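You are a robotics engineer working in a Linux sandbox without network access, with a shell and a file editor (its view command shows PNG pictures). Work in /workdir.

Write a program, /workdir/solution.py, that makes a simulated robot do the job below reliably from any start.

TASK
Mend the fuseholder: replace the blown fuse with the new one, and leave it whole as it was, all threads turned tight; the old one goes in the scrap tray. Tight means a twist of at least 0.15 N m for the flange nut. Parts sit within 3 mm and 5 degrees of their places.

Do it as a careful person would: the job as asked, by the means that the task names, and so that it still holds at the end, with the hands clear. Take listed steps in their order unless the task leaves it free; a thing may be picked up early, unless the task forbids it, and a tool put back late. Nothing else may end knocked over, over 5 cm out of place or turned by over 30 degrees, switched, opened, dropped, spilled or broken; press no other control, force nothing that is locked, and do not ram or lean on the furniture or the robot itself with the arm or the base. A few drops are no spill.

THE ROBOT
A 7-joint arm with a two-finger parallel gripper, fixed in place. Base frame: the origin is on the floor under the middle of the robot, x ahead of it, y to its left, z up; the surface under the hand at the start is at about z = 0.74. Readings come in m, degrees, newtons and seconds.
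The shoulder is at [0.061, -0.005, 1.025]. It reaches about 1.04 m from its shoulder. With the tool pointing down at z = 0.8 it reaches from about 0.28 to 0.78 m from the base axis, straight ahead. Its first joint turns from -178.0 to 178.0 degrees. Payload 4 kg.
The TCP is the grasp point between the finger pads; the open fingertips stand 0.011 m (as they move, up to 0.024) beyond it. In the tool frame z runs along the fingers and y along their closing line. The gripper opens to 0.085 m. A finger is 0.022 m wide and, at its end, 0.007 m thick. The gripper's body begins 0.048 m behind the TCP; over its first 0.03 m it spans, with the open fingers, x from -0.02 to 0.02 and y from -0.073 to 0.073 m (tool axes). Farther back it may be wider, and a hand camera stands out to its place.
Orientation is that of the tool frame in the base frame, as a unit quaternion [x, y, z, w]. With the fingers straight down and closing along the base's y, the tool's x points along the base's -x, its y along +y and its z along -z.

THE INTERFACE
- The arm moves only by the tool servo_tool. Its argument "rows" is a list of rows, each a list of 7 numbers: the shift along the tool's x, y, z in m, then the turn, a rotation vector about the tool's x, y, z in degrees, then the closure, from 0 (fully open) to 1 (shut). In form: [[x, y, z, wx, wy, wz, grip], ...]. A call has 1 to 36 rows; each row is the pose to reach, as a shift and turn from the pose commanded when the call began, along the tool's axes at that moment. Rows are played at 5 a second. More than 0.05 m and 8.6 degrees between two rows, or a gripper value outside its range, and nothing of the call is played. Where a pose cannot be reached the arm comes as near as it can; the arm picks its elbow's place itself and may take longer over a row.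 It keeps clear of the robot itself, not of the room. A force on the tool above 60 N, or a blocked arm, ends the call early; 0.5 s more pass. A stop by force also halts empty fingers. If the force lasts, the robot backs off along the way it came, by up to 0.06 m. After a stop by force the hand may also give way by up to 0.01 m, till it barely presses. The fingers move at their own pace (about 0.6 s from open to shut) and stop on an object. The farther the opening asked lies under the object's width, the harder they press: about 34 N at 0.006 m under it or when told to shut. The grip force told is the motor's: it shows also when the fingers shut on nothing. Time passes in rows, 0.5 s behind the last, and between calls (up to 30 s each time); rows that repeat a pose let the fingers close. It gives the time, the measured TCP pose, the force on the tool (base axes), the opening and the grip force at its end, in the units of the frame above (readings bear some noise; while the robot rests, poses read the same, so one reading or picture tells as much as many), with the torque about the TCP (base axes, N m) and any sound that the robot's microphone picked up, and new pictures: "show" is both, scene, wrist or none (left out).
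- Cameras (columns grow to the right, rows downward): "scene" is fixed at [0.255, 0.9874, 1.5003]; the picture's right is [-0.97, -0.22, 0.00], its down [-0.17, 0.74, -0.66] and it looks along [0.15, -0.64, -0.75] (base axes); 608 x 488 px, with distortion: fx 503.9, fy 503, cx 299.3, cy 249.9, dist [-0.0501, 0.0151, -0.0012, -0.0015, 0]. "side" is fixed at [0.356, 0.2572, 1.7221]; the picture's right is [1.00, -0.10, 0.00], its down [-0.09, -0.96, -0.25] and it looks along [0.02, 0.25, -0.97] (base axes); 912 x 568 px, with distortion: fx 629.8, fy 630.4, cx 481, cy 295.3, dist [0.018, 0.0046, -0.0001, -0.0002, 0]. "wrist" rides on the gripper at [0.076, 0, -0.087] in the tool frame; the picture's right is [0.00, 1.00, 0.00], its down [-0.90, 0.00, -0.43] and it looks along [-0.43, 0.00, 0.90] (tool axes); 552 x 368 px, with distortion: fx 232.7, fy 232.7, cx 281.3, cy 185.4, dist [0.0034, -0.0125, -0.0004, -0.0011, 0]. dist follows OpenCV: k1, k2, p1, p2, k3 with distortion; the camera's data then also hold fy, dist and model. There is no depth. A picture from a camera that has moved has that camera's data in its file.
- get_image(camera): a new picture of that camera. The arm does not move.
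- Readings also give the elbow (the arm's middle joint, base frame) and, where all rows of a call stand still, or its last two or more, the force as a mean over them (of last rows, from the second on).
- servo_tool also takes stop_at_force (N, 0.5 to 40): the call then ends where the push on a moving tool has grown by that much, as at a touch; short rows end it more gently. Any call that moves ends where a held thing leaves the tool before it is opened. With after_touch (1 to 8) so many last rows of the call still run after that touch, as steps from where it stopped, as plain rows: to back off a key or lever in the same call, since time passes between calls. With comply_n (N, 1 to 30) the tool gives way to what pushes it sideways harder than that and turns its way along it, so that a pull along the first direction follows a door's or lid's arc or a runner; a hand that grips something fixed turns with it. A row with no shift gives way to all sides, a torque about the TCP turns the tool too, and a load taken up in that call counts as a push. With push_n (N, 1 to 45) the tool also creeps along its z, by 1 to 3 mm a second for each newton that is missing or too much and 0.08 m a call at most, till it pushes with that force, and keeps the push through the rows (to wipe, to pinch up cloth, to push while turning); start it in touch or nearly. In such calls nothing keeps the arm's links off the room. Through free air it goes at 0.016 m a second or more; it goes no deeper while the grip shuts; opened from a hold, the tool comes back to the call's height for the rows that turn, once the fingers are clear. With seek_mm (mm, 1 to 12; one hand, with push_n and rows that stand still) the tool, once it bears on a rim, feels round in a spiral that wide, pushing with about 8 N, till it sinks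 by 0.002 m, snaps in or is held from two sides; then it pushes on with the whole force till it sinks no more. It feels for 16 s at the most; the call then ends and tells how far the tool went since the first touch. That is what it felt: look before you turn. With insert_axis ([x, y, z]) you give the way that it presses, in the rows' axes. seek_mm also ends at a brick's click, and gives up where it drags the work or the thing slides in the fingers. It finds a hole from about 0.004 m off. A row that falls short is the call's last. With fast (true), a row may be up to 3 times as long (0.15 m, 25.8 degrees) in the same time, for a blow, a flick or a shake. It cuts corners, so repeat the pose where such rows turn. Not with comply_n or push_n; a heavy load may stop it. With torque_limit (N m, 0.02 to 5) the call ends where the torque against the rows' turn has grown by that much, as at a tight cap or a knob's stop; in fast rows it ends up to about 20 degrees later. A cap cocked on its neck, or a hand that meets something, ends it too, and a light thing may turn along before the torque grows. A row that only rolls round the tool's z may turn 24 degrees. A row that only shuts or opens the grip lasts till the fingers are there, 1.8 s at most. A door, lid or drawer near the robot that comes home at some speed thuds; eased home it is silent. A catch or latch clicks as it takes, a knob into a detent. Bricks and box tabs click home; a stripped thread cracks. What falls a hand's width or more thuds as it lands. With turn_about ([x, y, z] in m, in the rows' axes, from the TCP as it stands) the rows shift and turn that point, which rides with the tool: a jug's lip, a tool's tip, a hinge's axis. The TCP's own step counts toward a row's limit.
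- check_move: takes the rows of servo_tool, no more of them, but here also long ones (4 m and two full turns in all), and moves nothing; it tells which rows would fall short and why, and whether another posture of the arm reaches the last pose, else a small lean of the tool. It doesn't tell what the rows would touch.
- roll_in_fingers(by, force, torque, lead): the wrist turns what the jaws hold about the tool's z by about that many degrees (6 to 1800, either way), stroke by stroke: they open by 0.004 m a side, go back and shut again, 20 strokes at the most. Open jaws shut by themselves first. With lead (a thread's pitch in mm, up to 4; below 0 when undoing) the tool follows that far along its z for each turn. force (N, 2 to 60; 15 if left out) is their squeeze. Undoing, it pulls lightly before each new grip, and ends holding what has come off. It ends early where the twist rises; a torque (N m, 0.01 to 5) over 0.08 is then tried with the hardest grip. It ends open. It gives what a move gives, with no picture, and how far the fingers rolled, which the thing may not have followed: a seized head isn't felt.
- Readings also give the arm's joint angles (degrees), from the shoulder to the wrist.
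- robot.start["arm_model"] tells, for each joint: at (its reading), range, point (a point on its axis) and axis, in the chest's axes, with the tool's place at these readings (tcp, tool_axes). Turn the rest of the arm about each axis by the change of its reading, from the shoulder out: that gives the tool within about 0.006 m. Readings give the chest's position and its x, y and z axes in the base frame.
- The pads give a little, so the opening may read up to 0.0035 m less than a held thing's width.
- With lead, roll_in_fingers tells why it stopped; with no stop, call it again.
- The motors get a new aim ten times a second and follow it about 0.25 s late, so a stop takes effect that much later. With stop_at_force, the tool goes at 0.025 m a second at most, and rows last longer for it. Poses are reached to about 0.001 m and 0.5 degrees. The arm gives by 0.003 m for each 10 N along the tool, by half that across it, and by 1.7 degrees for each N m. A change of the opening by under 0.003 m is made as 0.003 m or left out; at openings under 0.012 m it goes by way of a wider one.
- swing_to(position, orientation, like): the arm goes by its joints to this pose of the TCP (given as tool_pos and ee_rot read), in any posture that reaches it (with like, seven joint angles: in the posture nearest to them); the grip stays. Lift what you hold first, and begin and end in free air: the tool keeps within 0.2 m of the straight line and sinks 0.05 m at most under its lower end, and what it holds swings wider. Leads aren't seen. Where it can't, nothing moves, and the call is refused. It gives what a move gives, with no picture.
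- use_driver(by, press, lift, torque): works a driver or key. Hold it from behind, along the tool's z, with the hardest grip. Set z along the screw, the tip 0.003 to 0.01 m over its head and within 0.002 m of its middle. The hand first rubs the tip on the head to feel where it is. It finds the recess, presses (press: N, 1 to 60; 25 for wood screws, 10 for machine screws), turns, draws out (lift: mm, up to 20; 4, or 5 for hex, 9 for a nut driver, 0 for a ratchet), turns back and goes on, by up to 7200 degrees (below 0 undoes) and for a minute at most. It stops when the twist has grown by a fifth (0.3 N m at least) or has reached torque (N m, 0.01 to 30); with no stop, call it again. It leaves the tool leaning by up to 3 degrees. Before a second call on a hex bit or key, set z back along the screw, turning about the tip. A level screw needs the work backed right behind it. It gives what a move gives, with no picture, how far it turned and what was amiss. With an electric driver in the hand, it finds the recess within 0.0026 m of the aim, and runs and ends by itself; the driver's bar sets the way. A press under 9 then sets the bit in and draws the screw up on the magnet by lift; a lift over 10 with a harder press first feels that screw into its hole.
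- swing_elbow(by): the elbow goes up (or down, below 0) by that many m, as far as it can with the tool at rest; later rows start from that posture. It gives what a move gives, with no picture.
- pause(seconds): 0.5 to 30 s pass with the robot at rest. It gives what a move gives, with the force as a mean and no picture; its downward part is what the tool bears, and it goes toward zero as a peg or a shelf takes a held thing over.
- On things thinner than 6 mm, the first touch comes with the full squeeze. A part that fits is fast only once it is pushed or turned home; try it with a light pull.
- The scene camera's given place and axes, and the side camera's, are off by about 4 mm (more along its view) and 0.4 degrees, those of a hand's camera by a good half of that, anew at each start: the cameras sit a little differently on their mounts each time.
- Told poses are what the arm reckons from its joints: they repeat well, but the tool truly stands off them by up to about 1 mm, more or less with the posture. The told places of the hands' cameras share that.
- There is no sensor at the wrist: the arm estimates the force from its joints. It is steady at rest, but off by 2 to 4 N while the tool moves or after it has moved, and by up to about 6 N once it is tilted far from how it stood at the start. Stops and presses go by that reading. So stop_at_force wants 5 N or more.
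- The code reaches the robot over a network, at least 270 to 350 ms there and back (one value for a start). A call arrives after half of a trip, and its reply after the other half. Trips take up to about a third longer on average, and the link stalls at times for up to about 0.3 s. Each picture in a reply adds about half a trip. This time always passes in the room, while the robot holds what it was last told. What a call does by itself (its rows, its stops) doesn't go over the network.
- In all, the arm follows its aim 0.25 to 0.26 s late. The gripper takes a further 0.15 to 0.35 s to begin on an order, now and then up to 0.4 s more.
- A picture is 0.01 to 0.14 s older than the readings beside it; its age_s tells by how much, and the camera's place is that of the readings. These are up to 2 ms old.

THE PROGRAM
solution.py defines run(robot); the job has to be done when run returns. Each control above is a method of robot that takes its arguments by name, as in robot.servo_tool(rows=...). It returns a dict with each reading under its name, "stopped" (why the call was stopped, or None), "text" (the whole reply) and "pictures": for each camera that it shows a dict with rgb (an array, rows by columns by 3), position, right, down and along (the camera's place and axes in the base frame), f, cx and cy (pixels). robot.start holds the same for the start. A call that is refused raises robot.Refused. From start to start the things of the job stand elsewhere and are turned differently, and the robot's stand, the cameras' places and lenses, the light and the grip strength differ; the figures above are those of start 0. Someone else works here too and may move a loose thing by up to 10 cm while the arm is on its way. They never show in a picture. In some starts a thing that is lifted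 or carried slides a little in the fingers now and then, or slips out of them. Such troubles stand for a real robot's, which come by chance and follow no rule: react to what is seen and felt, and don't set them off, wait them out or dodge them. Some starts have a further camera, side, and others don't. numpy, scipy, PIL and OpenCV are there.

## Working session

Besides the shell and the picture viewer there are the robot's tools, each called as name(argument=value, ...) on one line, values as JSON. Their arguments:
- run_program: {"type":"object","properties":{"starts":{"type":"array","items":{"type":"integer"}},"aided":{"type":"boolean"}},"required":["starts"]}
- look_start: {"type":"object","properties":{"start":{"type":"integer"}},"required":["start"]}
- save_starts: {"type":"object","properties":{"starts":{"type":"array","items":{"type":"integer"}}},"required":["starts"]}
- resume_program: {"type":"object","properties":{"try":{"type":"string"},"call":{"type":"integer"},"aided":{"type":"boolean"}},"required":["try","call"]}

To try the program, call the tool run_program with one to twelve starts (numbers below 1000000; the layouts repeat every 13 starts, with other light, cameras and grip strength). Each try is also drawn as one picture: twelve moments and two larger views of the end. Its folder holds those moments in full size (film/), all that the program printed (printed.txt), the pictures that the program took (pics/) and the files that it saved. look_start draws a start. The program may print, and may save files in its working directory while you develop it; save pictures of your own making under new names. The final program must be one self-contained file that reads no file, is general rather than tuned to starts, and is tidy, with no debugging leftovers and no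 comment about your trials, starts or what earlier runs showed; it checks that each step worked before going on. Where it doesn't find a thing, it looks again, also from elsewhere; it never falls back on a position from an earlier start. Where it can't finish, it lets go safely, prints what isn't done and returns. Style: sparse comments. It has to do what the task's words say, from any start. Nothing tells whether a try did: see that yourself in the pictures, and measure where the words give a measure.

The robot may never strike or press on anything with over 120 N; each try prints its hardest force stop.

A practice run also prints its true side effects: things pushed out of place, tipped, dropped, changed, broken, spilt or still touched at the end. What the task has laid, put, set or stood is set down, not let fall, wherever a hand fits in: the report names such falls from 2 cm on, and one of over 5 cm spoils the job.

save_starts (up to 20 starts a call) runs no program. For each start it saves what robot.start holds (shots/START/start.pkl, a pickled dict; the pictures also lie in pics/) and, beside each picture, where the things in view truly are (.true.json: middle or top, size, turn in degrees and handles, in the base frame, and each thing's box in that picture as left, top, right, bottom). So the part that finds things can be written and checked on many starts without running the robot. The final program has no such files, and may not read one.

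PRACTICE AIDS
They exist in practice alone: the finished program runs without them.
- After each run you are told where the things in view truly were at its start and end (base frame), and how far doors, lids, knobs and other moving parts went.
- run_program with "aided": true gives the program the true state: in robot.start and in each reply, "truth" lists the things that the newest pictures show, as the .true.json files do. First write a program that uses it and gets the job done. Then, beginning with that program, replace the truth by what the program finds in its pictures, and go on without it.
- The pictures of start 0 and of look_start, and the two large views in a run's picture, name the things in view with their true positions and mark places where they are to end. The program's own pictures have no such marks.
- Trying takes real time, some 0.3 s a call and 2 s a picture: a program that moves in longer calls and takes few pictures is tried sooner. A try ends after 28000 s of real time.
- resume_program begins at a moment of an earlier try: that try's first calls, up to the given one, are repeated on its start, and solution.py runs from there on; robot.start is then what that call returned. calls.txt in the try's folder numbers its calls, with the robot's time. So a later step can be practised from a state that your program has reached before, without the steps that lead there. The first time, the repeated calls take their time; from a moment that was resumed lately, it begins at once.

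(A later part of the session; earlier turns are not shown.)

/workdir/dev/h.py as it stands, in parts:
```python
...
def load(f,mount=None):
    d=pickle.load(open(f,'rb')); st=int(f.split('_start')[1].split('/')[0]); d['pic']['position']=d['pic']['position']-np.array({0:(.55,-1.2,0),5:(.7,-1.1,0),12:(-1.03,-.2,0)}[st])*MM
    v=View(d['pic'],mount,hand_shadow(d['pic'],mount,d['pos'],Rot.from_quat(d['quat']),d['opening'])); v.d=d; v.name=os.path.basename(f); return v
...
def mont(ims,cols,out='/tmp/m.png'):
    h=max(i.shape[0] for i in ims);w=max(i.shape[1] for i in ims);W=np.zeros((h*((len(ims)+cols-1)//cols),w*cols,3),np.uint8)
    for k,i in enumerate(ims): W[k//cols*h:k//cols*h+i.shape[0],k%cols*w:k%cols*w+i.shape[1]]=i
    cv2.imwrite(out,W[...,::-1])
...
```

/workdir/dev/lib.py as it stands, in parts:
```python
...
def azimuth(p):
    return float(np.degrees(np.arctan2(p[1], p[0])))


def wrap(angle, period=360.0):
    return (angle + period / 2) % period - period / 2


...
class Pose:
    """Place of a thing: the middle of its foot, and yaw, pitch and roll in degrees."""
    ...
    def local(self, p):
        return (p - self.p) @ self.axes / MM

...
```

View /workdir/start0/pics/000_scene.png

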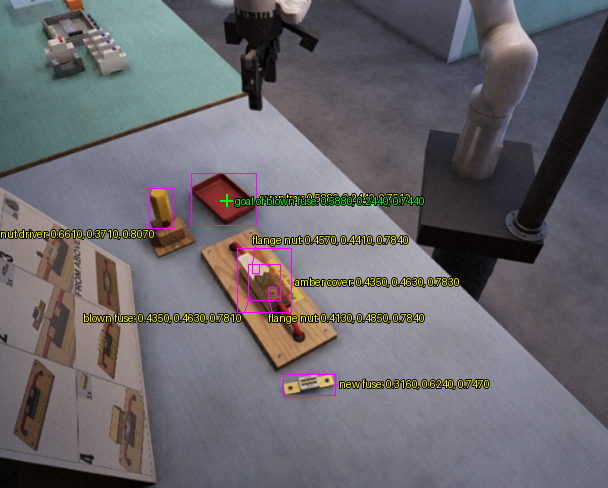

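View /workdir/start0/pics/000_wrist.png

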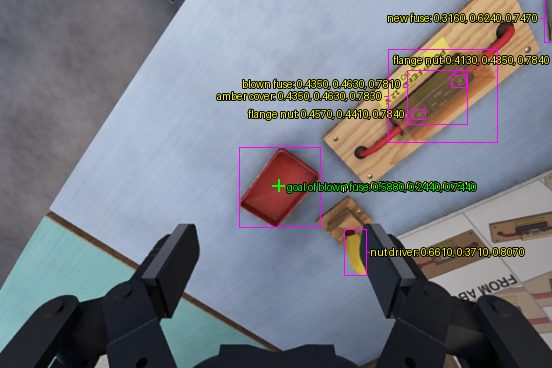

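```bash
cd /workdir && for r in 009 010 011; do echo "=== $r"; sed -n '/^def run/,$p' runs/${r}_start0/solution.py; cut -c1-200 runs/${r}_start0/printed.txt | head -60; done
```

```text
=== 009
def run(robot):
    a = Arm(robot)
    S = np.array([0.4137, 0.4845, 0]); off = 0.001
    at = lambda yaw, z: S + off*heading(yaw) + z*Z
    a.move(at(-15, 0.826), -15); a.say()
    z = 0.826
    while z > 0.8125:
        z -= 0.001
        a.move(at(-15, z), -15); a.say('down')
        if a.pos[2] - z > 0.0028: break
    a.pic(); truth(a.shot, 'flange')
    for y in (-45, -75, -135, -195):
        a.move(at(y, z), y, ang=20); a.say('turn')
        a.pic(); truth(a.shot, 'flange')
    a.move(at(y, z+0.007), y); a.say('pull')
    a.pic(); truth(a.shot, 'flange')
 t 265.4 p [0.4147 0.4845 0.8255] err [ 0.   0.3 -0.5] yaw -15.0+0.1 F [0.  0.2 0.6] Mz 0.04 op 0.0101 gf 34.1  
down t 266.4 p [0.4152 0.484  0.8248] err [ 0.5 -0.2 -0.2] yaw -15.0-0.1 F [0.4 0.2 0.6] Mz 0.1 op 0.0101 gf 33.7  
down t 267.4 p [0.415  0.484  0.8236] err [ 0.3 -0.2 -0.4] yaw -15.0-0.1 F [0.7 0.5 0.9] Mz 0.1 op 0.0101 gf 34.1  
down t 268.4 p [0.415  0.4839 0.8225] err [ 0.3 -0.3 -0.5] yaw -15.0-0.1 F [0.3 0.4 0.6] Mz 0.09 op 0.0101 gf 33.4  
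down t 269.4 p [0.415  0.484  0.8214] err [ 0.3 -0.2 -0.6] yaw -15.0-0.1 F [0.1 0.3 1. ] Mz 0.09 op 0.0101 gf 34.5  
down t 270.4 p [0.415  0.4839 0.8206] err [ 0.3 -0.3 -0.4] yaw -15.0-0.1 F [0.1 0.2 1. ] Mz 0.06 op 0.0101 gf 33.6  
down t 271.4 p [0.4149 0.484  0.8193] err [ 0.2 -0.2 -0.7] yaw -15.0-0.1 F [0.4 0.3 1. ] Mz 0.07 op 0.0101 gf 33.9  
down t 272.4 p [0.4148 0.484  0.8192] err [ 0.1 -0.2  0.2] yaw -15.0-0.1 F [0.5 0.3 1. ] Mz 0.07 op 0.0101 gf 33.5  
down t 273.4 p [0.4151 0.4842 0.818 ] err [ 0.4 -0.   0. ] yaw -15.0-0.1 F [0.5 0.5 0.8] Mz 0.07 op 0.0101 gf 33.9  
down t 274.3 p [0.415  0.484  0.8169] err [ 0.3 -0.2 -0.1] yaw -15.0-0.1 F [0.9 0.2 0.5] Mz 0.1 op 0.0101 gf 33.6  
down t 275.3 p [0.4152 0.484  0.8161] err [ 0.5 -0.2  0.1] yaw -15.0-0.1 F [1.  0.5 0.7] Mz 0.04 op 0.0101 gf 34.4  
down t 276.3 p [0.4152 0.484  0.8161] err [ 0.5 -0.2  1.1] yaw -15.0-0.1 F [0.6 0.1 3. ] Mz 0.07 op 0.0101 gf 33.7  
down t 277.3 p [0.4152 0.484  0.8161] err [ 0.5 -0.2  2.1] yaw -15.0-0.1 F [ 0.4 -0.3  4.9] Mz 0.06 op 0.0101 gf 33.1  
down t 278.3 p [0.4152 0.484  0.8161] err [ 0.5 -0.2  3.1] yaw -15.0-0.1 F [ 0.1 -0.8  6.4] Mz 0.06 op 0.0101 gf 33.9  
    T flange nut [0.413, 0.485, 0.79] 135.0 0 [0.784, 0.795]
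    T flange nut [0.457, 0.441, 0.784] -45.0 0 [0.778, 0.789]
turn t 279.9 p [0.4149 0.4836 0.816 ] err [ 0.5 -0.2  3. ] yaw -45.0-0.2 F [-0.7 -1.2  4.8] Mz 0.12 op 0.0101 gf 34.2  
    T flange nut [0.413, 0.485, 0.79] 105.0 0 [0.784, 0.795]
    T flange nut [0.457, 0.441, 0.784] -45.0 0 [0.778, 0.789]
turn t 281.6 p [0.4142 0.4834 0.8159] err [ 0.2 -0.1  2.9] yaw -75.0+0.1 F [-1.1 -1.3  6.7] Mz 0.08 op 0.0101 gf 34.0  
    T flange nut [0.413, 0.485, 0.789] 75.0 0 [0.784, 0.795]
    T flange nut [0.457, 0.441, 0.784] -45.0 0 [0.778, 0.789]
turn t 283.5 p [0.4128 0.4838 0.8157] err [-0.2  0.   2.7] yaw -135.0-0.1 F [-2.4 -1.   5.1] Mz 0.04 op 0.0101 gf 33.4  
    T flange nut [0.413, 0.485, 0.789] 15.0 0 [0.784, 0.795]
    T flange nut [0.457, 0.441, 0.784] -45.0 0 [0.778, 0.789]
turn t 285.6 p [0.4125 0.4847 0.8155] err [-0.2 -0.1  2.5] yaw -195.0-0.2 F [-0.7 -1.1  4.8] Mz -0.03 op 0.0101 gf 34.1  
    T flange nut [0.413, 0.485, 0.789] -45.0 0 [0.784, 0.794]
    T flange nut [0.457, 0.441, 0.784] -45.0 0 [0.778, 0.789]
pull t 287.0 p [0.4125 0.4848 0.8155] err [-0.2  0.  -4.5] yaw -195.0-0.2 F [ 1.7  1.4 -6.8] Mz -0.03 op 0.0101 gf 34.1  
    T flange nut [0.413, 0.485, 0.789] -45.0 0 [0.784, 0.794]
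    T flange nut [0.457, 0.441, 0.784] -45.0 0 [0.778, 0.789]
=== 010
def run(robot):
    a = Arm(robot)
    S = np.array([0.4137, 0.4845, 0])
    a.play([(a.p + [0,0,-0.0045], a.yaw, 0, 1.0)]); a.p = a.pos.copy(); a.say()
    z = 0.8135
    for k in range(5):
        a.jaws(0.016)
        a.move(S + z*Z, -15, ang=22)
        a.jaws(0.0); a.say('grip')
        a.move(S + (z-0.0005)*Z, -195, ang=22); a.say('  turn')
    a.pic(); truth(a.shot, 'flange')
    e = -0.005
    at = lambda yaw, z: S + e*heading(yaw) + z*Z
    a.jaws(0.016)
    a.move(S + z*Z, -15, ang=22)
    a.move(at(-15, z), -15)
    z = 0.8088
    a.move(at(-15, z), -15)
    for k in range(20):
        a.jaws(0.0)
        if k < 17:
            a.play([(at(y, z), y, 0, 1.0) for y in np.linspace(-15, -75, 9)[1:]], torque_limit=0.3); a.say('   turn')
        else:
            a.say('grip')
            for y in np.linspace(-15, -75, 13)[1:]:
                a.play([(at(y, z), y, 0, 1.0)]); a.say('   step')
                if abs(a.last['moment'][2]) > 0.3: a.pic(); truth(a.shot, 'flange')
                if abs(a.last['moment'][2]) > 0.6: return
        if k > 15: a.pic(); truth(a.shot, 'flange')
        a.play([(a.p, a.yaw, 0, G(0.016))] + [(at(y, z), y, 0, G(0.016)) for y in np.linspace(a.yaw, -15, 9)[1:]])
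 t 288.4 p [0.4124 0.4848 0.8153] err [0. 0. 0.] yaw -195.2+0.0 F [-1.2 -1.1 -2.9] Mz -0.02 op 0.0101 gf 34.0  
grip t 294.5 p [0.4141 0.4844 0.8136] err [ 0.4 -0.1  0.1] yaw -15.0+0.2 F [ 0.3  0.2 -0.4] Mz 0.09 op 0.0101 gf 33.5  
  turn t 297.5 p [0.4133 0.4849 0.8131] err [-0.4  0.4  0.1] yaw -195.0-0.4 F [-2.1 -4.3 -0.2] Mz 0.13 op 0.0101 gf 34.3  
grip t 304.3 p [0.4145 0.4842 0.8136] err [ 0.8 -0.3  0.1] yaw -15.0+0.1 F [-0.5 -0.2  0.8] Mz -0.01 op 0.0101 gf 33.9  
  turn t 307.3 p [0.4129 0.4848 0.8132] err [-0.8  0.3  0.2] yaw -195.0-0.2 F [-3.3 -3.2 -0.6] Mz -0.01 op 0.0101 gf 33.7  
grip t 314.1 p [0.4144 0.4844 0.8127] err [ 0.7 -0.1 -0.8] yaw -15.0+0.1 F [-0.2 -2.8  0.2] Mz 0.08 op 0.0101 gf 33.5  
  turn t 317.1 p [0.4132 0.4849 0.8128] err [-0.5  0.4 -0.2] yaw -195.0-0.3 F [-1.8 -1.8  0.6] Mz -0.02 op 0.0101 gf 34.0  
grip t 323.0 p [0.4141 0.4845 0.8136] err [0.4 0.  0.1] yaw -15.0+0.3 F [ 0.9 -1.6 -0.6] Mz 0.07 op 0.0101 gf 34.1  
  turn t 326.0 p [0.4135 0.4847 0.8133] err [-0.2  0.2  0.3] yaw -195.0-0.3 F [-3.4 -4.1 -0.5] Mz 0.05 op 0.0101 gf 33.6  
grip t 332.8 p [0.4145 0.4843 0.8129] err [ 0.8 -0.2 -0.6] yaw -15.0+0.2 F [-0.3 -0.7 -0.4] Mz 0.07 op 0.0101 gf 33.6  
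  turn t 335.8 p [0.413  0.4851 0.8127] err [-0.7  0.6 -0.3] yaw -195.0-0.3 F [-1.7 -3.   0.4] Mz 0.02 op 0.0101 gf 33.7  
    T flange nut [0.413, 0.485, 0.787] 135.0 0 [0.781, 0.792]
    T flange nut [0.457, 0.441, 0.784] -45.0 0 [0.778, 0.789]
   turn t 346.5 p [0.4128 0.4893 0.8084] err [ 0.4 -0.  -0.4] yaw -75.0-0.2 F [-2.3 -1.6  1. ] Mz 0.04 op 0.0101 gf 33.7  
   turn t 353.6 p [0.413  0.4887 0.8083] err [ 0.6 -0.6 -0.5] yaw -75.0-0.0 F [-1.6 -3.2  0.4] Mz -0.01 op 0.0101 gf 33.8  
   turn t 360.4 p [0.4127 0.489  0.8083] err [ 0.3 -0.3 -0.5] yaw -75.0-0.0 F [-1.1 -4.   0.4] Mz 0.05 op 0.0101 gf 33.2  
   turn t 367.5 p [0.4128 0.489  0.8088] err [ 0.4 -0.3  0. ] yaw -75.0+0.1 F [-2.2 -0.8  0.6] Mz -0.16 op 0.0101 gf 34.1  
   turn t 374.2 p [0.4127 0.4888 0.8089] err [ 0.3 -0.5  0.1] yaw -75.0-0.0 F [-1.4 -2.5  0.9] Mz 0.06 op 0.0101 gf 33.6  
   turn t 381.4 p [0.4128 0.4891 0.8092] err [ 0.4 -0.2  0.4] yaw -75.0-0.0 F [-1.6 -2.4 -0.1] Mz 0.03 op 0.0101 gf 33.3  
   turn t 388.2 p [0.4127 0.489  0.8088] err [ 0.3 -0.3  0. ] yaw -75.0+0.3 F [-1.3 -0.4 -0.1] Mz -0.08 op 0.0101 gf 33.6  
   turn t 394.8 p [0.4127 0.4887 0.8087] err [ 0.3 -0.6 -0.1] yaw -75.0+0.3 F [-1.8 -1.  -1.2] Mz 0.05 op 0.0101 gf 34.2  
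   turn t 401.6 p [0.4127 0.4888 0.8082] err [ 0.3 -0.5 -0.6] yaw -75.0+0.1 F [-2.6 -0.7  0.4] Mz 0.04 op 0.0101 gf 33.8  
   turn t 408.7 p [0.4128 0.4889 0.8087] err [ 0.4 -0.4 -0.1] yaw -75.0+0.2 F [-1.5 -0.2 -0.1] Mz -0.03 op 0.0101 gf 33.8  
   turn t 415.5 p [0.4128 0.4885 0.8085] err [ 0.4 -0.8 -0.3] yaw -75.0-0.0 F [-1.8 -2.3 -0.7] Mz -0.07 op 0.0101 gf 33.4  
   turn t 421.9 p [0.4128 0.4887 0.8087] err [ 0.4 -0.6 -0.1] yaw -75.0+0.1 F [-2.4 -3.3  0.9] Mz 0.03 op 0.0101 gf 33.8  
   turn t 429.1 p [0.4126 0.4887 0.8085] err [ 0.2 -0.6 -0.3] yaw -75.0+0.1 F [-0.7 -2.9 -0.7] Mz -0.07 op 0.0101 gf 33.9  
   turn t 435.7 p [0.4129 0.4886 0.8083] err [ 0.5 -0.7 -0.5] yaw -75.0+0.2 F [-1.9  0.   0.1] Mz -0.04 op 0.0101 gf 33.4  
   turn t 442.5 p [0.4129 0.4886 0.8087] err [ 0.5 -0.7 -0.1] yaw -75.0-0.0 F [-1.  -3.9  0.7] Mz 0.0 op 0.0101 gf 33.5  
   turn t 449.5 p [0.4127 0.4888 0.8086] err [ 0.3 -0.5 -0.2] yaw -75.0+0.2 F [-1.7  0.8  0.4] Mz -0.14 op 0.0101 gf 33.7  
   turn t 456.1 p [0.4127 0.489  0.8085] err [ 0.3 -0.3 -0.3] yaw -75.0+0.1 F [-3.  -1.1 -1.9] Mz 0.06 op 0.0101 gf 33.4  
    T flange nut [0.413, 0.485, 0.784] -165.0 0 [0.779, 0.789]
grip t 460.9 p [0.41   0.4853 0.8088] err [ 1.1 -0.5  0. ] yaw -15.0-0.2 F [ 0.2 -0.4 -1.1] Mz -0.15 op 0.0101 gf 33.6  
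   step t 461.9 p [0.4101 0.4856 0.8087] err [ 1.1 -0.6 -0.1] yaw -20.0-0.1 F [ 1.3  0.1 -1.1] Mz -0.03 op 0.0101 gf 33.3  
   step t 462.9 p [0.4102 0.4859 0.8087] err [ 1.  -0.7 -0.1] yaw -25.0-0.1 F [ 0.2  1.  -0.7] Mz 0.06 op 0.0101 gf 33.9  
   step t 463.9 p [0.4105 0.4862 0.8088] err [ 1.1 -0.8  0. ] yaw -30.0+0.2 F [ 0.6 -0.9  0.1] Mz 0.07 op 0.0101 gf 34.0  
   step t 464.9 p [0.4107 0.4866 0.8088] err [ 1.1 -0.8  0. ] yaw -35.0+0.2 F [ 0.6 -1.2  0. ] Mz -0.04 op 0.0101 gf 34.4  
   step t 465.9 p [0.4109 0.4872 0.8087] err [ 1.  -0.5 -0.1] yaw -40.0+0.0 F [ 1.6 -1.6 -0.6] Mz -0.05 op 0.0101 gf 33.5  
   step t 466.9 p [0.4111 0.4875 0.8087] err [ 0.9 -0.5 -0.1] yaw -45.0+0.3 F [ 2.  -2.1 -0.4] Mz -0.06 op 0.0101 gf 33.7  
   step t 467.9 p [0.4114 0.4876 0.8087] err [ 0.9 -0.7 -0.1] yaw -50.0+0.1 F [ 2.1 -1.5 -0.3] Mz -0.11 op 0.0101 gf 33.4  
   step t 468.9 p [0.4117 0.4877 0.8087] err [ 0.9 -0.9 -0.1] yaw -55.0-0.0 F [ 2.  -1.6 -0.9] Mz -0.01 op 0.0101 gf 33.5  
   step t 469.9 p [0.4119 0.4879 0.8086] err [ 0.7 -0.9 -0.2] yaw -60.0-0.1 F [ 1.1 -1.3 -1. ] Mz -0.02 op 0.0101 gf 33.8  
   step t 470.9 p [0.4121 0.4882 0.8089] err [ 0.5 -0.8  0.1] yaw -65.0-0.1 F [ 1.1 -1.4 -0.3] Mz 0.03 op 0.0101 gf 34.1  
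   step t 471.9 p [0.4124 0.4884 0.8089] err [ 0.4 -0.8  0.1] yaw -70.0+0.3 F [ 2.1 -2.7 -0.1] Mz -0.02 op 0.0101 gf 34.1  
   step t 472.9 p [0.4126 0.4883 0.8089] err [ 0.2 -1.   0.1] yaw -75.0+0.2 F [ 0.7 -1.8  0.3] Mz 0.09 op 0.0101 gf 33.6  
    T flange nut [0.413, 0.485, 0.784] 136.0 0 [0.778, 0.789]
grip t 477.5 p [0.4094 0.4854 0.8089] err [ 0.5 -0.4  0.1] yaw -15.0+0.1 F [-0.7  0.7 -0.1] Mz 0.02 op 0.0101 gf 33.6  
   step t 478.5 p [0.4095 0.4857 0.8089] err [ 0.5 -0.5  0.1] yaw -20.0+0.3 F [-0.1  0.9  0.3] Mz 0.14 op 0.0101 gf 34.1  
   step t 479.5 p [0.4098 0.4864 0.8089] err [ 0.6 -0.2  0.1] yaw -25.0+0.2 F [1.3 0.8 1. ] Mz 0.16 op 0.0101 gf 33.4  
   step t 480.5 p [0.4099 0.4867 0.8089] err [ 0.5 -0.3  0.1] yaw -30.0+0.5 F [1.2 1.3 1.1] Mz 0.21 op 0.0105 gf 33.5  
   step t 481.5 p [0.41   0.4869 0.8087] err [ 0.4 -0.5 -0.1] yaw -35.0+0.6 F [1.4 1.6 0.6] Mz 0.24 op 0.0105 gf 33.4  
   step t 482.4 p [0.41   0.4874 0.8087] err [ 0.1 -0.3 -0.1] yaw -40.0+0.3 F [ 2.   0.7 -0.3] Mz 0.25 op 0.0107 gf 33.6  
   step t 483.4 p [0.4104 0.4877 0.8089] err [ 0.2 -0.3  0.1] yaw -45.0+0.4 F [1.7 1.7 0.8] Mz 0.33 op 0.0107 gf 33.5  
    T flange nut [0.413, 0.485, 0.784] 119.0 0 [0.778, 0.789]
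    T flange nut [0.457, 0.441, 0.784] -45.0 0 [0.778, 0.789]
   step t 484.9 p [0.4107 0.4881 0.8089] err [ 0.2 -0.2  0.1] yaw -50.0+0.3 F [1.8 2.1 0.6] Mz 0.18 op 0.0111 gf 33.6  
   step t 485.9 p [0.411  0.4886 0.8087] err [ 0.2  0.  -0.1] yaw -55.0+0.3 F [ 2.2  2.3 -0.1] Mz 0.14 op 0.0111 gf 34.1  
   step t 486.9 p [0.4114 0.4887 0.8089] err [ 0.2 -0.1  0.1] yaw -60.0+0.1 F [1.5 1.3 0.5] Mz 0.06 op 0.0115 gf 33.7  
   step t 487.9 p [0.4116 0.489  0.8089] err [ 0.  -0.   0.1] yaw -65.0+0.3 F [1.  1.  0.1] Mz 0.07 op 0.0115 gf 34.2  
   step t 488.9 p [0.4122 0.4886 0.8087] err [ 0.2 -0.6 -0.1] yaw -70.0+0.2 F [-0.1 -0.3 -0.1] Mz 0.07 op 0.0111 gf 33.9  
   step t 489.9 p [0.4126 0.4888 0.8087] err [ 0.2 -0.5 -0.1] yaw -75.0+0.3 F [ 1.2  0.3 -0.1] Mz -0.1 op 0.0111 gf 34.3  
=== 011
def run(robot):
    a = Arm(robot)
    S = np.array([0.4137, 0.4845, 0])
    a.yaw = -15.0; a.R = down(-15); 
    def nut():
        a.pic()
        print('      NUT', [t['yaw'] for t in a.shot['truth'] if 'flange' in t['name'] and t['centre'][0] < 0.43])
    for e, z, n, kw in ((-0.005, 0.8088, 9, {}), (-0.005, 0.8088, 9, {}), (-0.005, 0.8088, 4, dict(fast=True)), (-0.005, 0.8088, 4, dict(fast=True)), (-0.002, 0.8075, 9, {}), (-0.002, 0.8075, 4, dict(fast=True))):
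        at = lambda yaw: S + e*heading(yaw) + z*Z
        a.move(at(-15), -15)
        a.jaws(0.0); a.say('grip')
        a.play([(at(y), y, 0, 1.0) for y in np.linspace(-15, -75, n)[1:]], **kw); a.say('   turn %s' % ((e, z, n),))
        nut()
        a.play([(a.p, a.yaw, 0, G(0.016))] + [(at(y), y, 0, G(0.016)) for y in np.linspace(a.yaw, -15, 9)[1:]])
    a.move(S + 0.8088*Z, -35)
    for k in range(2):
        a.read(robot.roll_in_fingers(by=25, force=60, torque=0.5, lead=1.0)); a.say('roll')
        nut()
grip t 512.3 p [0.4089 0.4855 0.809 ] err [ 0.  -0.3  0.2] yaw -15.0-0.2 F [-0.5  0.2 -0.8] Mz 0.05 op 0.0111 gf 33.7  
   turn (-0.005, 0.8088, 9) t 514.7 p [0.4126 0.4888 0.8088] err [ 0.2 -0.5  0. ] yaw -75.0-0.2 F [ 0.5  1.1 -0.6] Mz -0.06 op 0.0111 gf 33.9  
      NUT [117.0]
grip t 520.6 p [0.409  0.4858 0.8084] err [ 0.1  0.  -0.4] yaw -15.0+0.1 F [ 1.   1.6 -1.6] Mz 0.05 op 0.0111 gf 33.5  
   turn (-0.005, 0.8088, 9) t 523.0 p [0.4129 0.4891 0.8086] err [ 0.5 -0.2 -0.2] yaw -75.0-0.2 F [1.8 0.2 0.7] Mz -0.07 op 0.0111 gf 34.3  
      NUT [117.0]
grip t 528.4 p [0.4087 0.4857 0.8085] err [-0.2 -0.1 -0.3] yaw -15.0-0.1 F [2.1 0.  0.2] Mz -0.08 op 0.0111 gf 33.6  
   turn (-0.005, 0.8088, 4) t 529.9 p [0.4126 0.4893 0.8085] err [ 0.2 -0.  -0.3] yaw -75.0-0.3 F [ 0.8  0.  -0.1] Mz 0.11 op 0.0111 gf 33.8  
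      NUT [117.0]
grip t 535.9 p [0.4089 0.4857 0.8092] err [ 0.  -0.1  0.4] yaw -15.0-0.1 F [1.  3.  0.6] Mz -0.08 op 0.0111 gf 33.7  
   turn (-0.005, 0.8088, 4) t 537.4 p [0.4126 0.4891 0.8091] err [ 0.2 -0.2  0.3] yaw -75.0-0.3 F [ 0.8  1.1 -0.1] Mz 0.07 op 0.0111 gf 33.9  
      NUT [117.0]
grip t 543.2 p [0.4115 0.4852 0.8076] err [-0.3  0.2  0.1] yaw -15.0-0.1 F [-1.9  1.1  0.9] Mz -0.03 op 0.0111 gf 34.1  
   turn (-0.002, 0.8075, 9) t 545.6 p [0.4134 0.4859 0.8078] err [ 0.2 -0.5  0.3] yaw -75.0-0.0 F [ 0.9 -1.  -0.8] Mz -0.08 op 0.0111 gf 33.5  
      NUT [117.0]
grip t 551.4 p [0.4116 0.4852 0.8078] err [-0.2  0.2  0.3] yaw -15.0-0.2 F [0.  1.5 0.2] Mz -0.13 op 0.0111 gf 34.1  
   turn (-0.002, 0.8075, 4) t 552.9 p [0.4135 0.4859 0.8079] err [ 0.3 -0.5  0.4] yaw -75.0-0.2 F [-0.6 -0.3  2.2] Mz 0.03 op 0.0111 gf 34.0  
      NUT [117.0]
roll t 563.4 p [0.4137 0.4844 0.8088] err [ 0.  -0.1  0. ] yaw -35.0-24.7 F [ 0.4 -0.2 -0.6] Mz 0.04 op 0.0164 gf 0.0  fingers rolled: 25.0 | strokes: 1
      NUT [116.0]
roll t 569.6 p [0.4117 0.4859 0.8087] err [-2.   1.4 -0.1] yaw -35.0-50.2 F [-1.2  3.1  0.3] Mz 0.07 op 0.0172 gf 0.1  fingers rolled: 25.0 | strokes: 1
      NUT [120.0]
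```

```bash
cd /workdir && for r in 017 018; do echo "=== $r"; sed -n '/^def run/,$p' runs/${r}_start5/solution.py; cut -c1-220 runs/${r}_start5/printed.txt | tail -22; done
```

```text
=== 017
def run(robot):
    a = Arm(robot)
    H = np.array([0.585, 0.0697, 0]); psi = -90; U = heading(psi); V = heading(psi+90)
    def snap(tag, *names):
        pic = a.pic(); snap.n = getattr(snap, 'n', 30) + 1; print('PIC', snap.n, tag, a.last['clock']); truth(a.shot, *names)
        pickle.dump(dict(pic=pic, pos=a.pos, quat=a.rot.as_quat(), opening=a.opening, truth=a.shot.get('truth'), yaw=a.yaw), open('s%02d_%s.pkl' % (snap.n, tag.replace(' ', '_')), 'wb'))
    for du, dv in ((-2.5,0),(-1.8,0),(-1.2,0),(-.6,0),(0,0),(.6,0),(1.2,0),(1.8,0),(2.5,0),(0,-2),(0,-1.3),(0,1.3),(0,2),(0,0)):
        P = H + du*U/1000 + dv*V/1000
        a.move(P + 0.816*Z, psi, step=0.008); b = a.pos.copy()
        a.move(P + 0.799*Z, step=0.003, stop_at_force=6)
        print('fuse', du, dv, 'above %.1f %.1f' % ((b-H)@U*1000, (b-H)@V*1000), 'end %.1f %.1f %.4f' % ((a.pos-H)@U*1000, (a.pos-H)@V*1000, a.pos[2]), a.f)
        if (du, dv) == (2.5, 0): snap('fuse on studs', 'new')
        if (du,dv) != (0,0) or dv == 0 and snap.__dict__.get('once', 0) == 0: a.move(np.r_[a.p[:2], 0.816], step=0.008)
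        if (du,dv) == (0,0): snap.once = 1
    a.jaws(0.034); a.move(H + 0.84*Z); snap('fuse in', 'new')
    C = H - 0.1145*V
    a.jaws(0.06); a.move(C + 0.84*Z); snap('cover on table')
    a.move(C + 0.772*Z, step=0.015); a.jaws(0); a.move(C + 0.835*Z); snap('cover held', 'cover')
    a.move(H + 0.835*Z); snap('cover over', 'cover')
    for du, dv in ((-3,0),(-2,0),(-1,0),(1,0),(2,0),(3,0),(0,-3),(0,-2),(0,-1),(0,1),(0,2),(0,3),(0,0)):
        P = H + du*U/1000 + dv*V/1000
        a.move(P + 0.815*Z, psi, step=0.008); b = a.pos.copy()
        a.move(P + 0.793*Z, step=0.003, stop_at_force=6)
        print('cover', du, dv, 'above %.1f %.1f' % ((b-H)@U*1000, (b-H)@V*1000), 'end %.1f %.1f %.4f' % ((a.pos-H)@U*1000, (a.pos-H)@V*1000, a.pos[2]), a.f, extra(a.last))
        if (du,dv) != (0,0): a.move(np.r_[a.p[:2], 0.815], step=0.008); print('      ', extra(a.last))
    for k in range(5):
        a.move(a.p - 0.002*Z); a.say('push')
    a.move(a.p + 0.008*Z); a.jaws(0.06); a.move(H + 0.86*Z); snap('cover on', 'cover')
cover 3 0 above 2.1 0.6 end 1.8 0.6 0.8080 [-2.1  0.   0.2] 
       
cover 0 -3 above -0.7 -1.6 end -1.0 -0.6 0.8019 [2.7 1.2 1. ] 
       
cover 0 -2 above -0.6 -1.8 end -0.9 -0.4 0.8022 [ 0.6 -0.5  1.1] 
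       
cover 0 -1 above -0.7 -0.4 end -0.7 0.3 0.8017 [-1.8  0.6  0.8] 
       
cover 0 1 above 0.1 1.8 end -0.3 1.1 0.8058 [-3.5 -0.3 -0.1] 
       
cover 0 2 above -0.4 2.9 end -0.7 2.9 0.8084 [-0.9  1.3  0.5] 
       
cover 0 3 above -0.2 3.5 end -0.8 3.2 0.8083 [-2.  -0.1  1.3] 
       
cover 0 0 above -0.9 0.9 end -0.7 0.3 0.8019 [-1.8  0.2  0.9] 
push t 530.1 p [0.5856 0.0705 0.8018] err [0.6 0.8 1.9] yaw -90.0-0.0 F [-3.6  0.7  4.6] Mz -0.06 op 0.0432 gf 36.6  
push t 531.1 p [0.5856 0.0706 0.8017] err [0.6 0.9 3.8] yaw -90.0-0.0 F [-3.8 -0.3  8. ] Mz -0.04 op 0.0432 gf 37.0  
push t 532.2 p [0.5857 0.0707 0.8017] err [0.7 1.  5.8] yaw -90.0-0.0 F [-4.7 -0.6 11.4] Mz -0.02 op 0.0432 gf 37.0  
push t 533.3 p [0.5857 0.0708 0.8016] err [0. 0. 0.] yaw -90.0-0.0 F [-5.9 -1.  15.2] Mz -0.04 op 0.0432 gf 37.0  
push t 534.4 p [0.5857 0.0708 0.8016] err [0. 0. 2.] yaw -90.0-0.0 F [-6.9 -1.4 18.6] Mz -0.01 op 0.0432 gf 36.8  
PIC 36 cover on 538.6
    T amber cover [0.585, 0.07, 0.784] -90.0 0 [0.766, 0.802]
=== 018
def run(robot):
    a = Arm(robot)
    H = np.array([0.585, 0.0697, 0])
    a.jaws(0); a.move(H + 0.832*Z); a.move(H + 0.81*Z, step=0.003, stop_at_force=6); a.say('touch')
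    for k in range(11):
        a.play([(a.p - 0.002*Z, a.yaw, 0, 1.0)]); a.p = a.p.copy(); a.say('push')
        if 'heard' in a.last['text']: break
    a.read(robot.servo_tool(rows=[[0,0,-0.03,0,0,0,1]])); a.pic(); truth(a.shot, 'cover')
touch t 544.2 p [0.5854 0.0699 0.8261] err [0.4 0.2 0. ] yaw -90.1-0.0 F [-0.8  0.7  0. ] Mz 0.02 op 0.0 gf 26.7 STOP stopped in row 5: the force on the tool changed by as much a 
push t 545.3 p [0.5854 0.0699 0.826 ] err [0.4 0.2 1.9] yaw -90.1-0.0 F [-1.4  0.6  2.8] Mz 0.03 op 0.0 gf 27.2  
push t 546.4 p [0.5855 0.0699 0.8259] err [0.5 0.2 3.8] yaw -90.1-0.0 F [-2.5  0.2  6.2] Mz 0.02 op 0.0 gf 26.4  
push t 547.4 p [0.5855 0.0699 0.8258] err [0.5 0.2 5.7] yaw -90.1-0.0 F [-3.6 -0.1  9.7] Mz 0.02 op 0.0 gf 27.1  
push t 548.5 p [0.5855 0.0699 0.8257] err [0. 0. 0.] yaw -90.1-0.1 F [-4.7 -0.3 13.3] Mz 0.04 op 0.0 gf 27.1  
push t 549.5 p [0.5853 0.0699 0.8254] err [-0.2  0.   1.7] yaw -90.1-0.1 F [-5.6 -0.7 16.6] Mz 0.05 op 0.0 gf 26.5  
push t 550.6 p [0.5854 0.07   0.8251] err [-0.1  0.1  3.4] yaw -90.1-0.0 F [-4.7  0.4 19. ] Mz 0.02 op 0.0 gf 26.6  
push t 551.7 p [0.585  0.0697 0.8245] err [-0.5 -0.2  4.8] yaw -90.1+0.1 F [-7.  -0.9 21.6] Mz 0.02 op 0.0 gf 26.9  heard: snap
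    T amber cover [0.585, 0.07, 0.783] -90.0 0 [0.765, 0.801]
```

```bash
cd /workdir && ls shots/0/pics && python - <<'E'
import sys; sys.path.insert(0,'dev')
from h import *
print(json.load(open(glob.glob('shots/0/pics/*scene*.true.json')[0])))
for i in range(13):
    s=pickle.load(open(f'shots/{i}/start.pkl','rb')); T={}
    for f in glob.glob(f'shots/{i}/pics/*.true.json'):
        for t in json.load(open(f))['things']:
            t.setdefault('centre',t.get('top')); T[t['name']]=t
    B=Pose([*T['amber cover']['centre'][:2],.755],T['amber cover']['yaw'])
    o='%2d B %s %4.0f az %3.0f'%(i,B.p[:2],B.yaw,azimuth(B.p))
    for k,t in T.items():
        if k in('amber cover','flange nut','blown fuse') or 'goal' in k: continue
        o+=' | %s %s %4.0f'%(k[:7],B.local(np.array(t['centre']))[:2].round(),wrap(t.get('yaw',0)-B.yaw))
    print(o, list(s['pictures']))
E
```

```text
000_scene.json
000_scene.png
000_scene.true.json
000_side.json
000_side.png
000_side.true.json
000_wrist.json
000_wrist.png
000_wrist.true.json
{'time_s': 0.0, 'things': [{'name': 'new fuse', 'centre': [0.316, 0.624, 0.747], 'size': [0.082, 0.022, 0.014], 'yaw': -154.0, 'tilt': 0, 'foot_top_z': [0.74, 0.754], 'box': [283, 374, 335, 395]}, {'name': 'flange nut', 'centre': [0.413, 0.485, 0.784], 'size': [0.014, 0.014, 0.01], 'yaw': -45.0, 'tilt': 0, 'foot_top_z': [0.778, 0.789], 'box': [268, 287, 276, 297]}, {'name': 'flange nut', 'centre': [0.457, 0.441, 0.784], 'size': [0.014, 0.014, 0.01], 'yaw': -45.0, 'tilt': 0, 'foot_top_z': [0.778, 0.789], 'box': [252, 264, 259, 273]}, {'name': 'amber cover', 'centre': [0.435, 0.463, 0.783], 'size': [0.117, 0.043, 0.036], 'yaw': -45.0, 'tilt': 0, 'foot_top_z': [0.765, 0.801], 'box': [237, 248, 291, 312]}, {'name': 'blown fuse', 'centre': [0.435, 0.463, 0.781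], 'size': [0.082, 0.022, 0.014], 'yaw': -45.0, 'tilt': 0, 'foot_top_z': [0.774, 0.788], 'box': [248, 264, 280, 300]}, {'name': 'scrap tray', 'top': [0.588, 0.244, 0.744], 'size': [0.12, 0.076], 'yaw': -36.0}, {'name': 'nut driver', 'centre': [0.661, 0.371, 0.807], 'size': [0.029, 0.034, 0.118], 'yaw': -45.0, 'tilt': 0, 'foot_top_z': [0.748, 0.866], 'box': [149, 188, 172, 228]}, {'name': 'scrap tray', 'centre': [0.588, 0.244, 0.751], 'size': [0.13, 0.085, 0.022], 'yaw': -36.0, 'tilt': 0, 'foot_top_z': [0.74, 0.762], 'box': [191, 173, 256, 225]}]}
 0 B [0.43 0.46]  -45 az  47 | new fus [-198.   30.] -109 | scrap t [263. -47.]    9 | nut dri [225.  95.]    0 ['scene', 'wrist', 'side']
 1 B [0.54 0.43]  -45 az  38 | new fus [-310.   10.]   10 | scrap t [238. -56.]   16 ['scene', 'wrist', 'side']
 2 B [0.58 0.46]  -45 az  39 | new fus [-268. -101.]  -58 | scrap t [227. -73.]   10 | nut dri [226.  95.]    0 ['scene', 'wrist', 'side']
 3 B [0.54 0.36]  -45 az  33 | new fus [-132. -216.]  131 | scrap t [223. -19.]    2 | nut dri [225.  95.]    0 ['scene', 'wrist', 'side']
 4 B [0.54 0.5 ]  -45 az  43 | new fus [-313.  -42.] -120 | scrap t [ 176. -104.]   34 ['scene', 'wrist', 'side']
 5 B [0.58 0.07]  -90 az   7 | new fus [-271.  -35.] -134 | scrap t [ 189. -127.]   25 | nut dri [225.  95.]    0 ['scene', 'wrist', 'side']
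 6 B [ 0.58 -0.13]  -90 az -13 | new fus [  78. -210.]   27 | scrap t [ 237. -132.]  -15 | nut dri [225.  95.]    0 | leaflet [-63. 170.]    2 ['scene', 'wrist', 'side']
 7 B [0.47 0.43]  -45 az  42 | new fus [-175.  105.]   49 | scrap t [258. -64.]    5 ['scene', 'wrist', 'side']
 8 B [0.58 0.07]  -90 az   7 | new fus [-278. -214.]   67 | scrap t [240. -27.]   -9 | nut dri [225.  95.]    0 | leaflet [-115.  207.]   19 ['scene', 'wrist', 'side']
 9 B [0.4 0.5]  -45 az  51 | new fus [-128. -111.]   77 | scrap t [238. -43.]   23 | nut dri [225.  95.]    0 ['scene', 'wrist', 'side']
10 B [0.51 0.53]  -45 az  47 | new fus [-239.  -72.] -113 | scrap t [256. -33.]   12 ['scene', 'wrist', 'side']
11 B [ 0.58 -0.03]  -90 az  -3 | new fus [ -38. -192.]  167 | scrap t [220. -96.]    6 | leaflet [-128.  209.]   20 ['scene', 'wrist', 'side']
12 B [0.61 0.43]  -45 az  35 | new fus [  -9. -206.]  -48 | scrap t [ 241. -134.]    8 ['scene', 'wrist', 'side']
```

```bash
cd /workdir && python - <<'E'
import sys; sys.path.insert(0,'dev')
from h import *
ims=[pickle.load(open(f'shots/{i}/start.pkl','rb'))['pictures']['scene']['rgb'] for i in range(12)]
ims=[cv2.resize(i,(500,int(500*i.shape[0]/i.shape[1])),interpolation=cv2.INTER_AREA) for i in ims]
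mont(ims,4)
E
```

```text
(no output)
```

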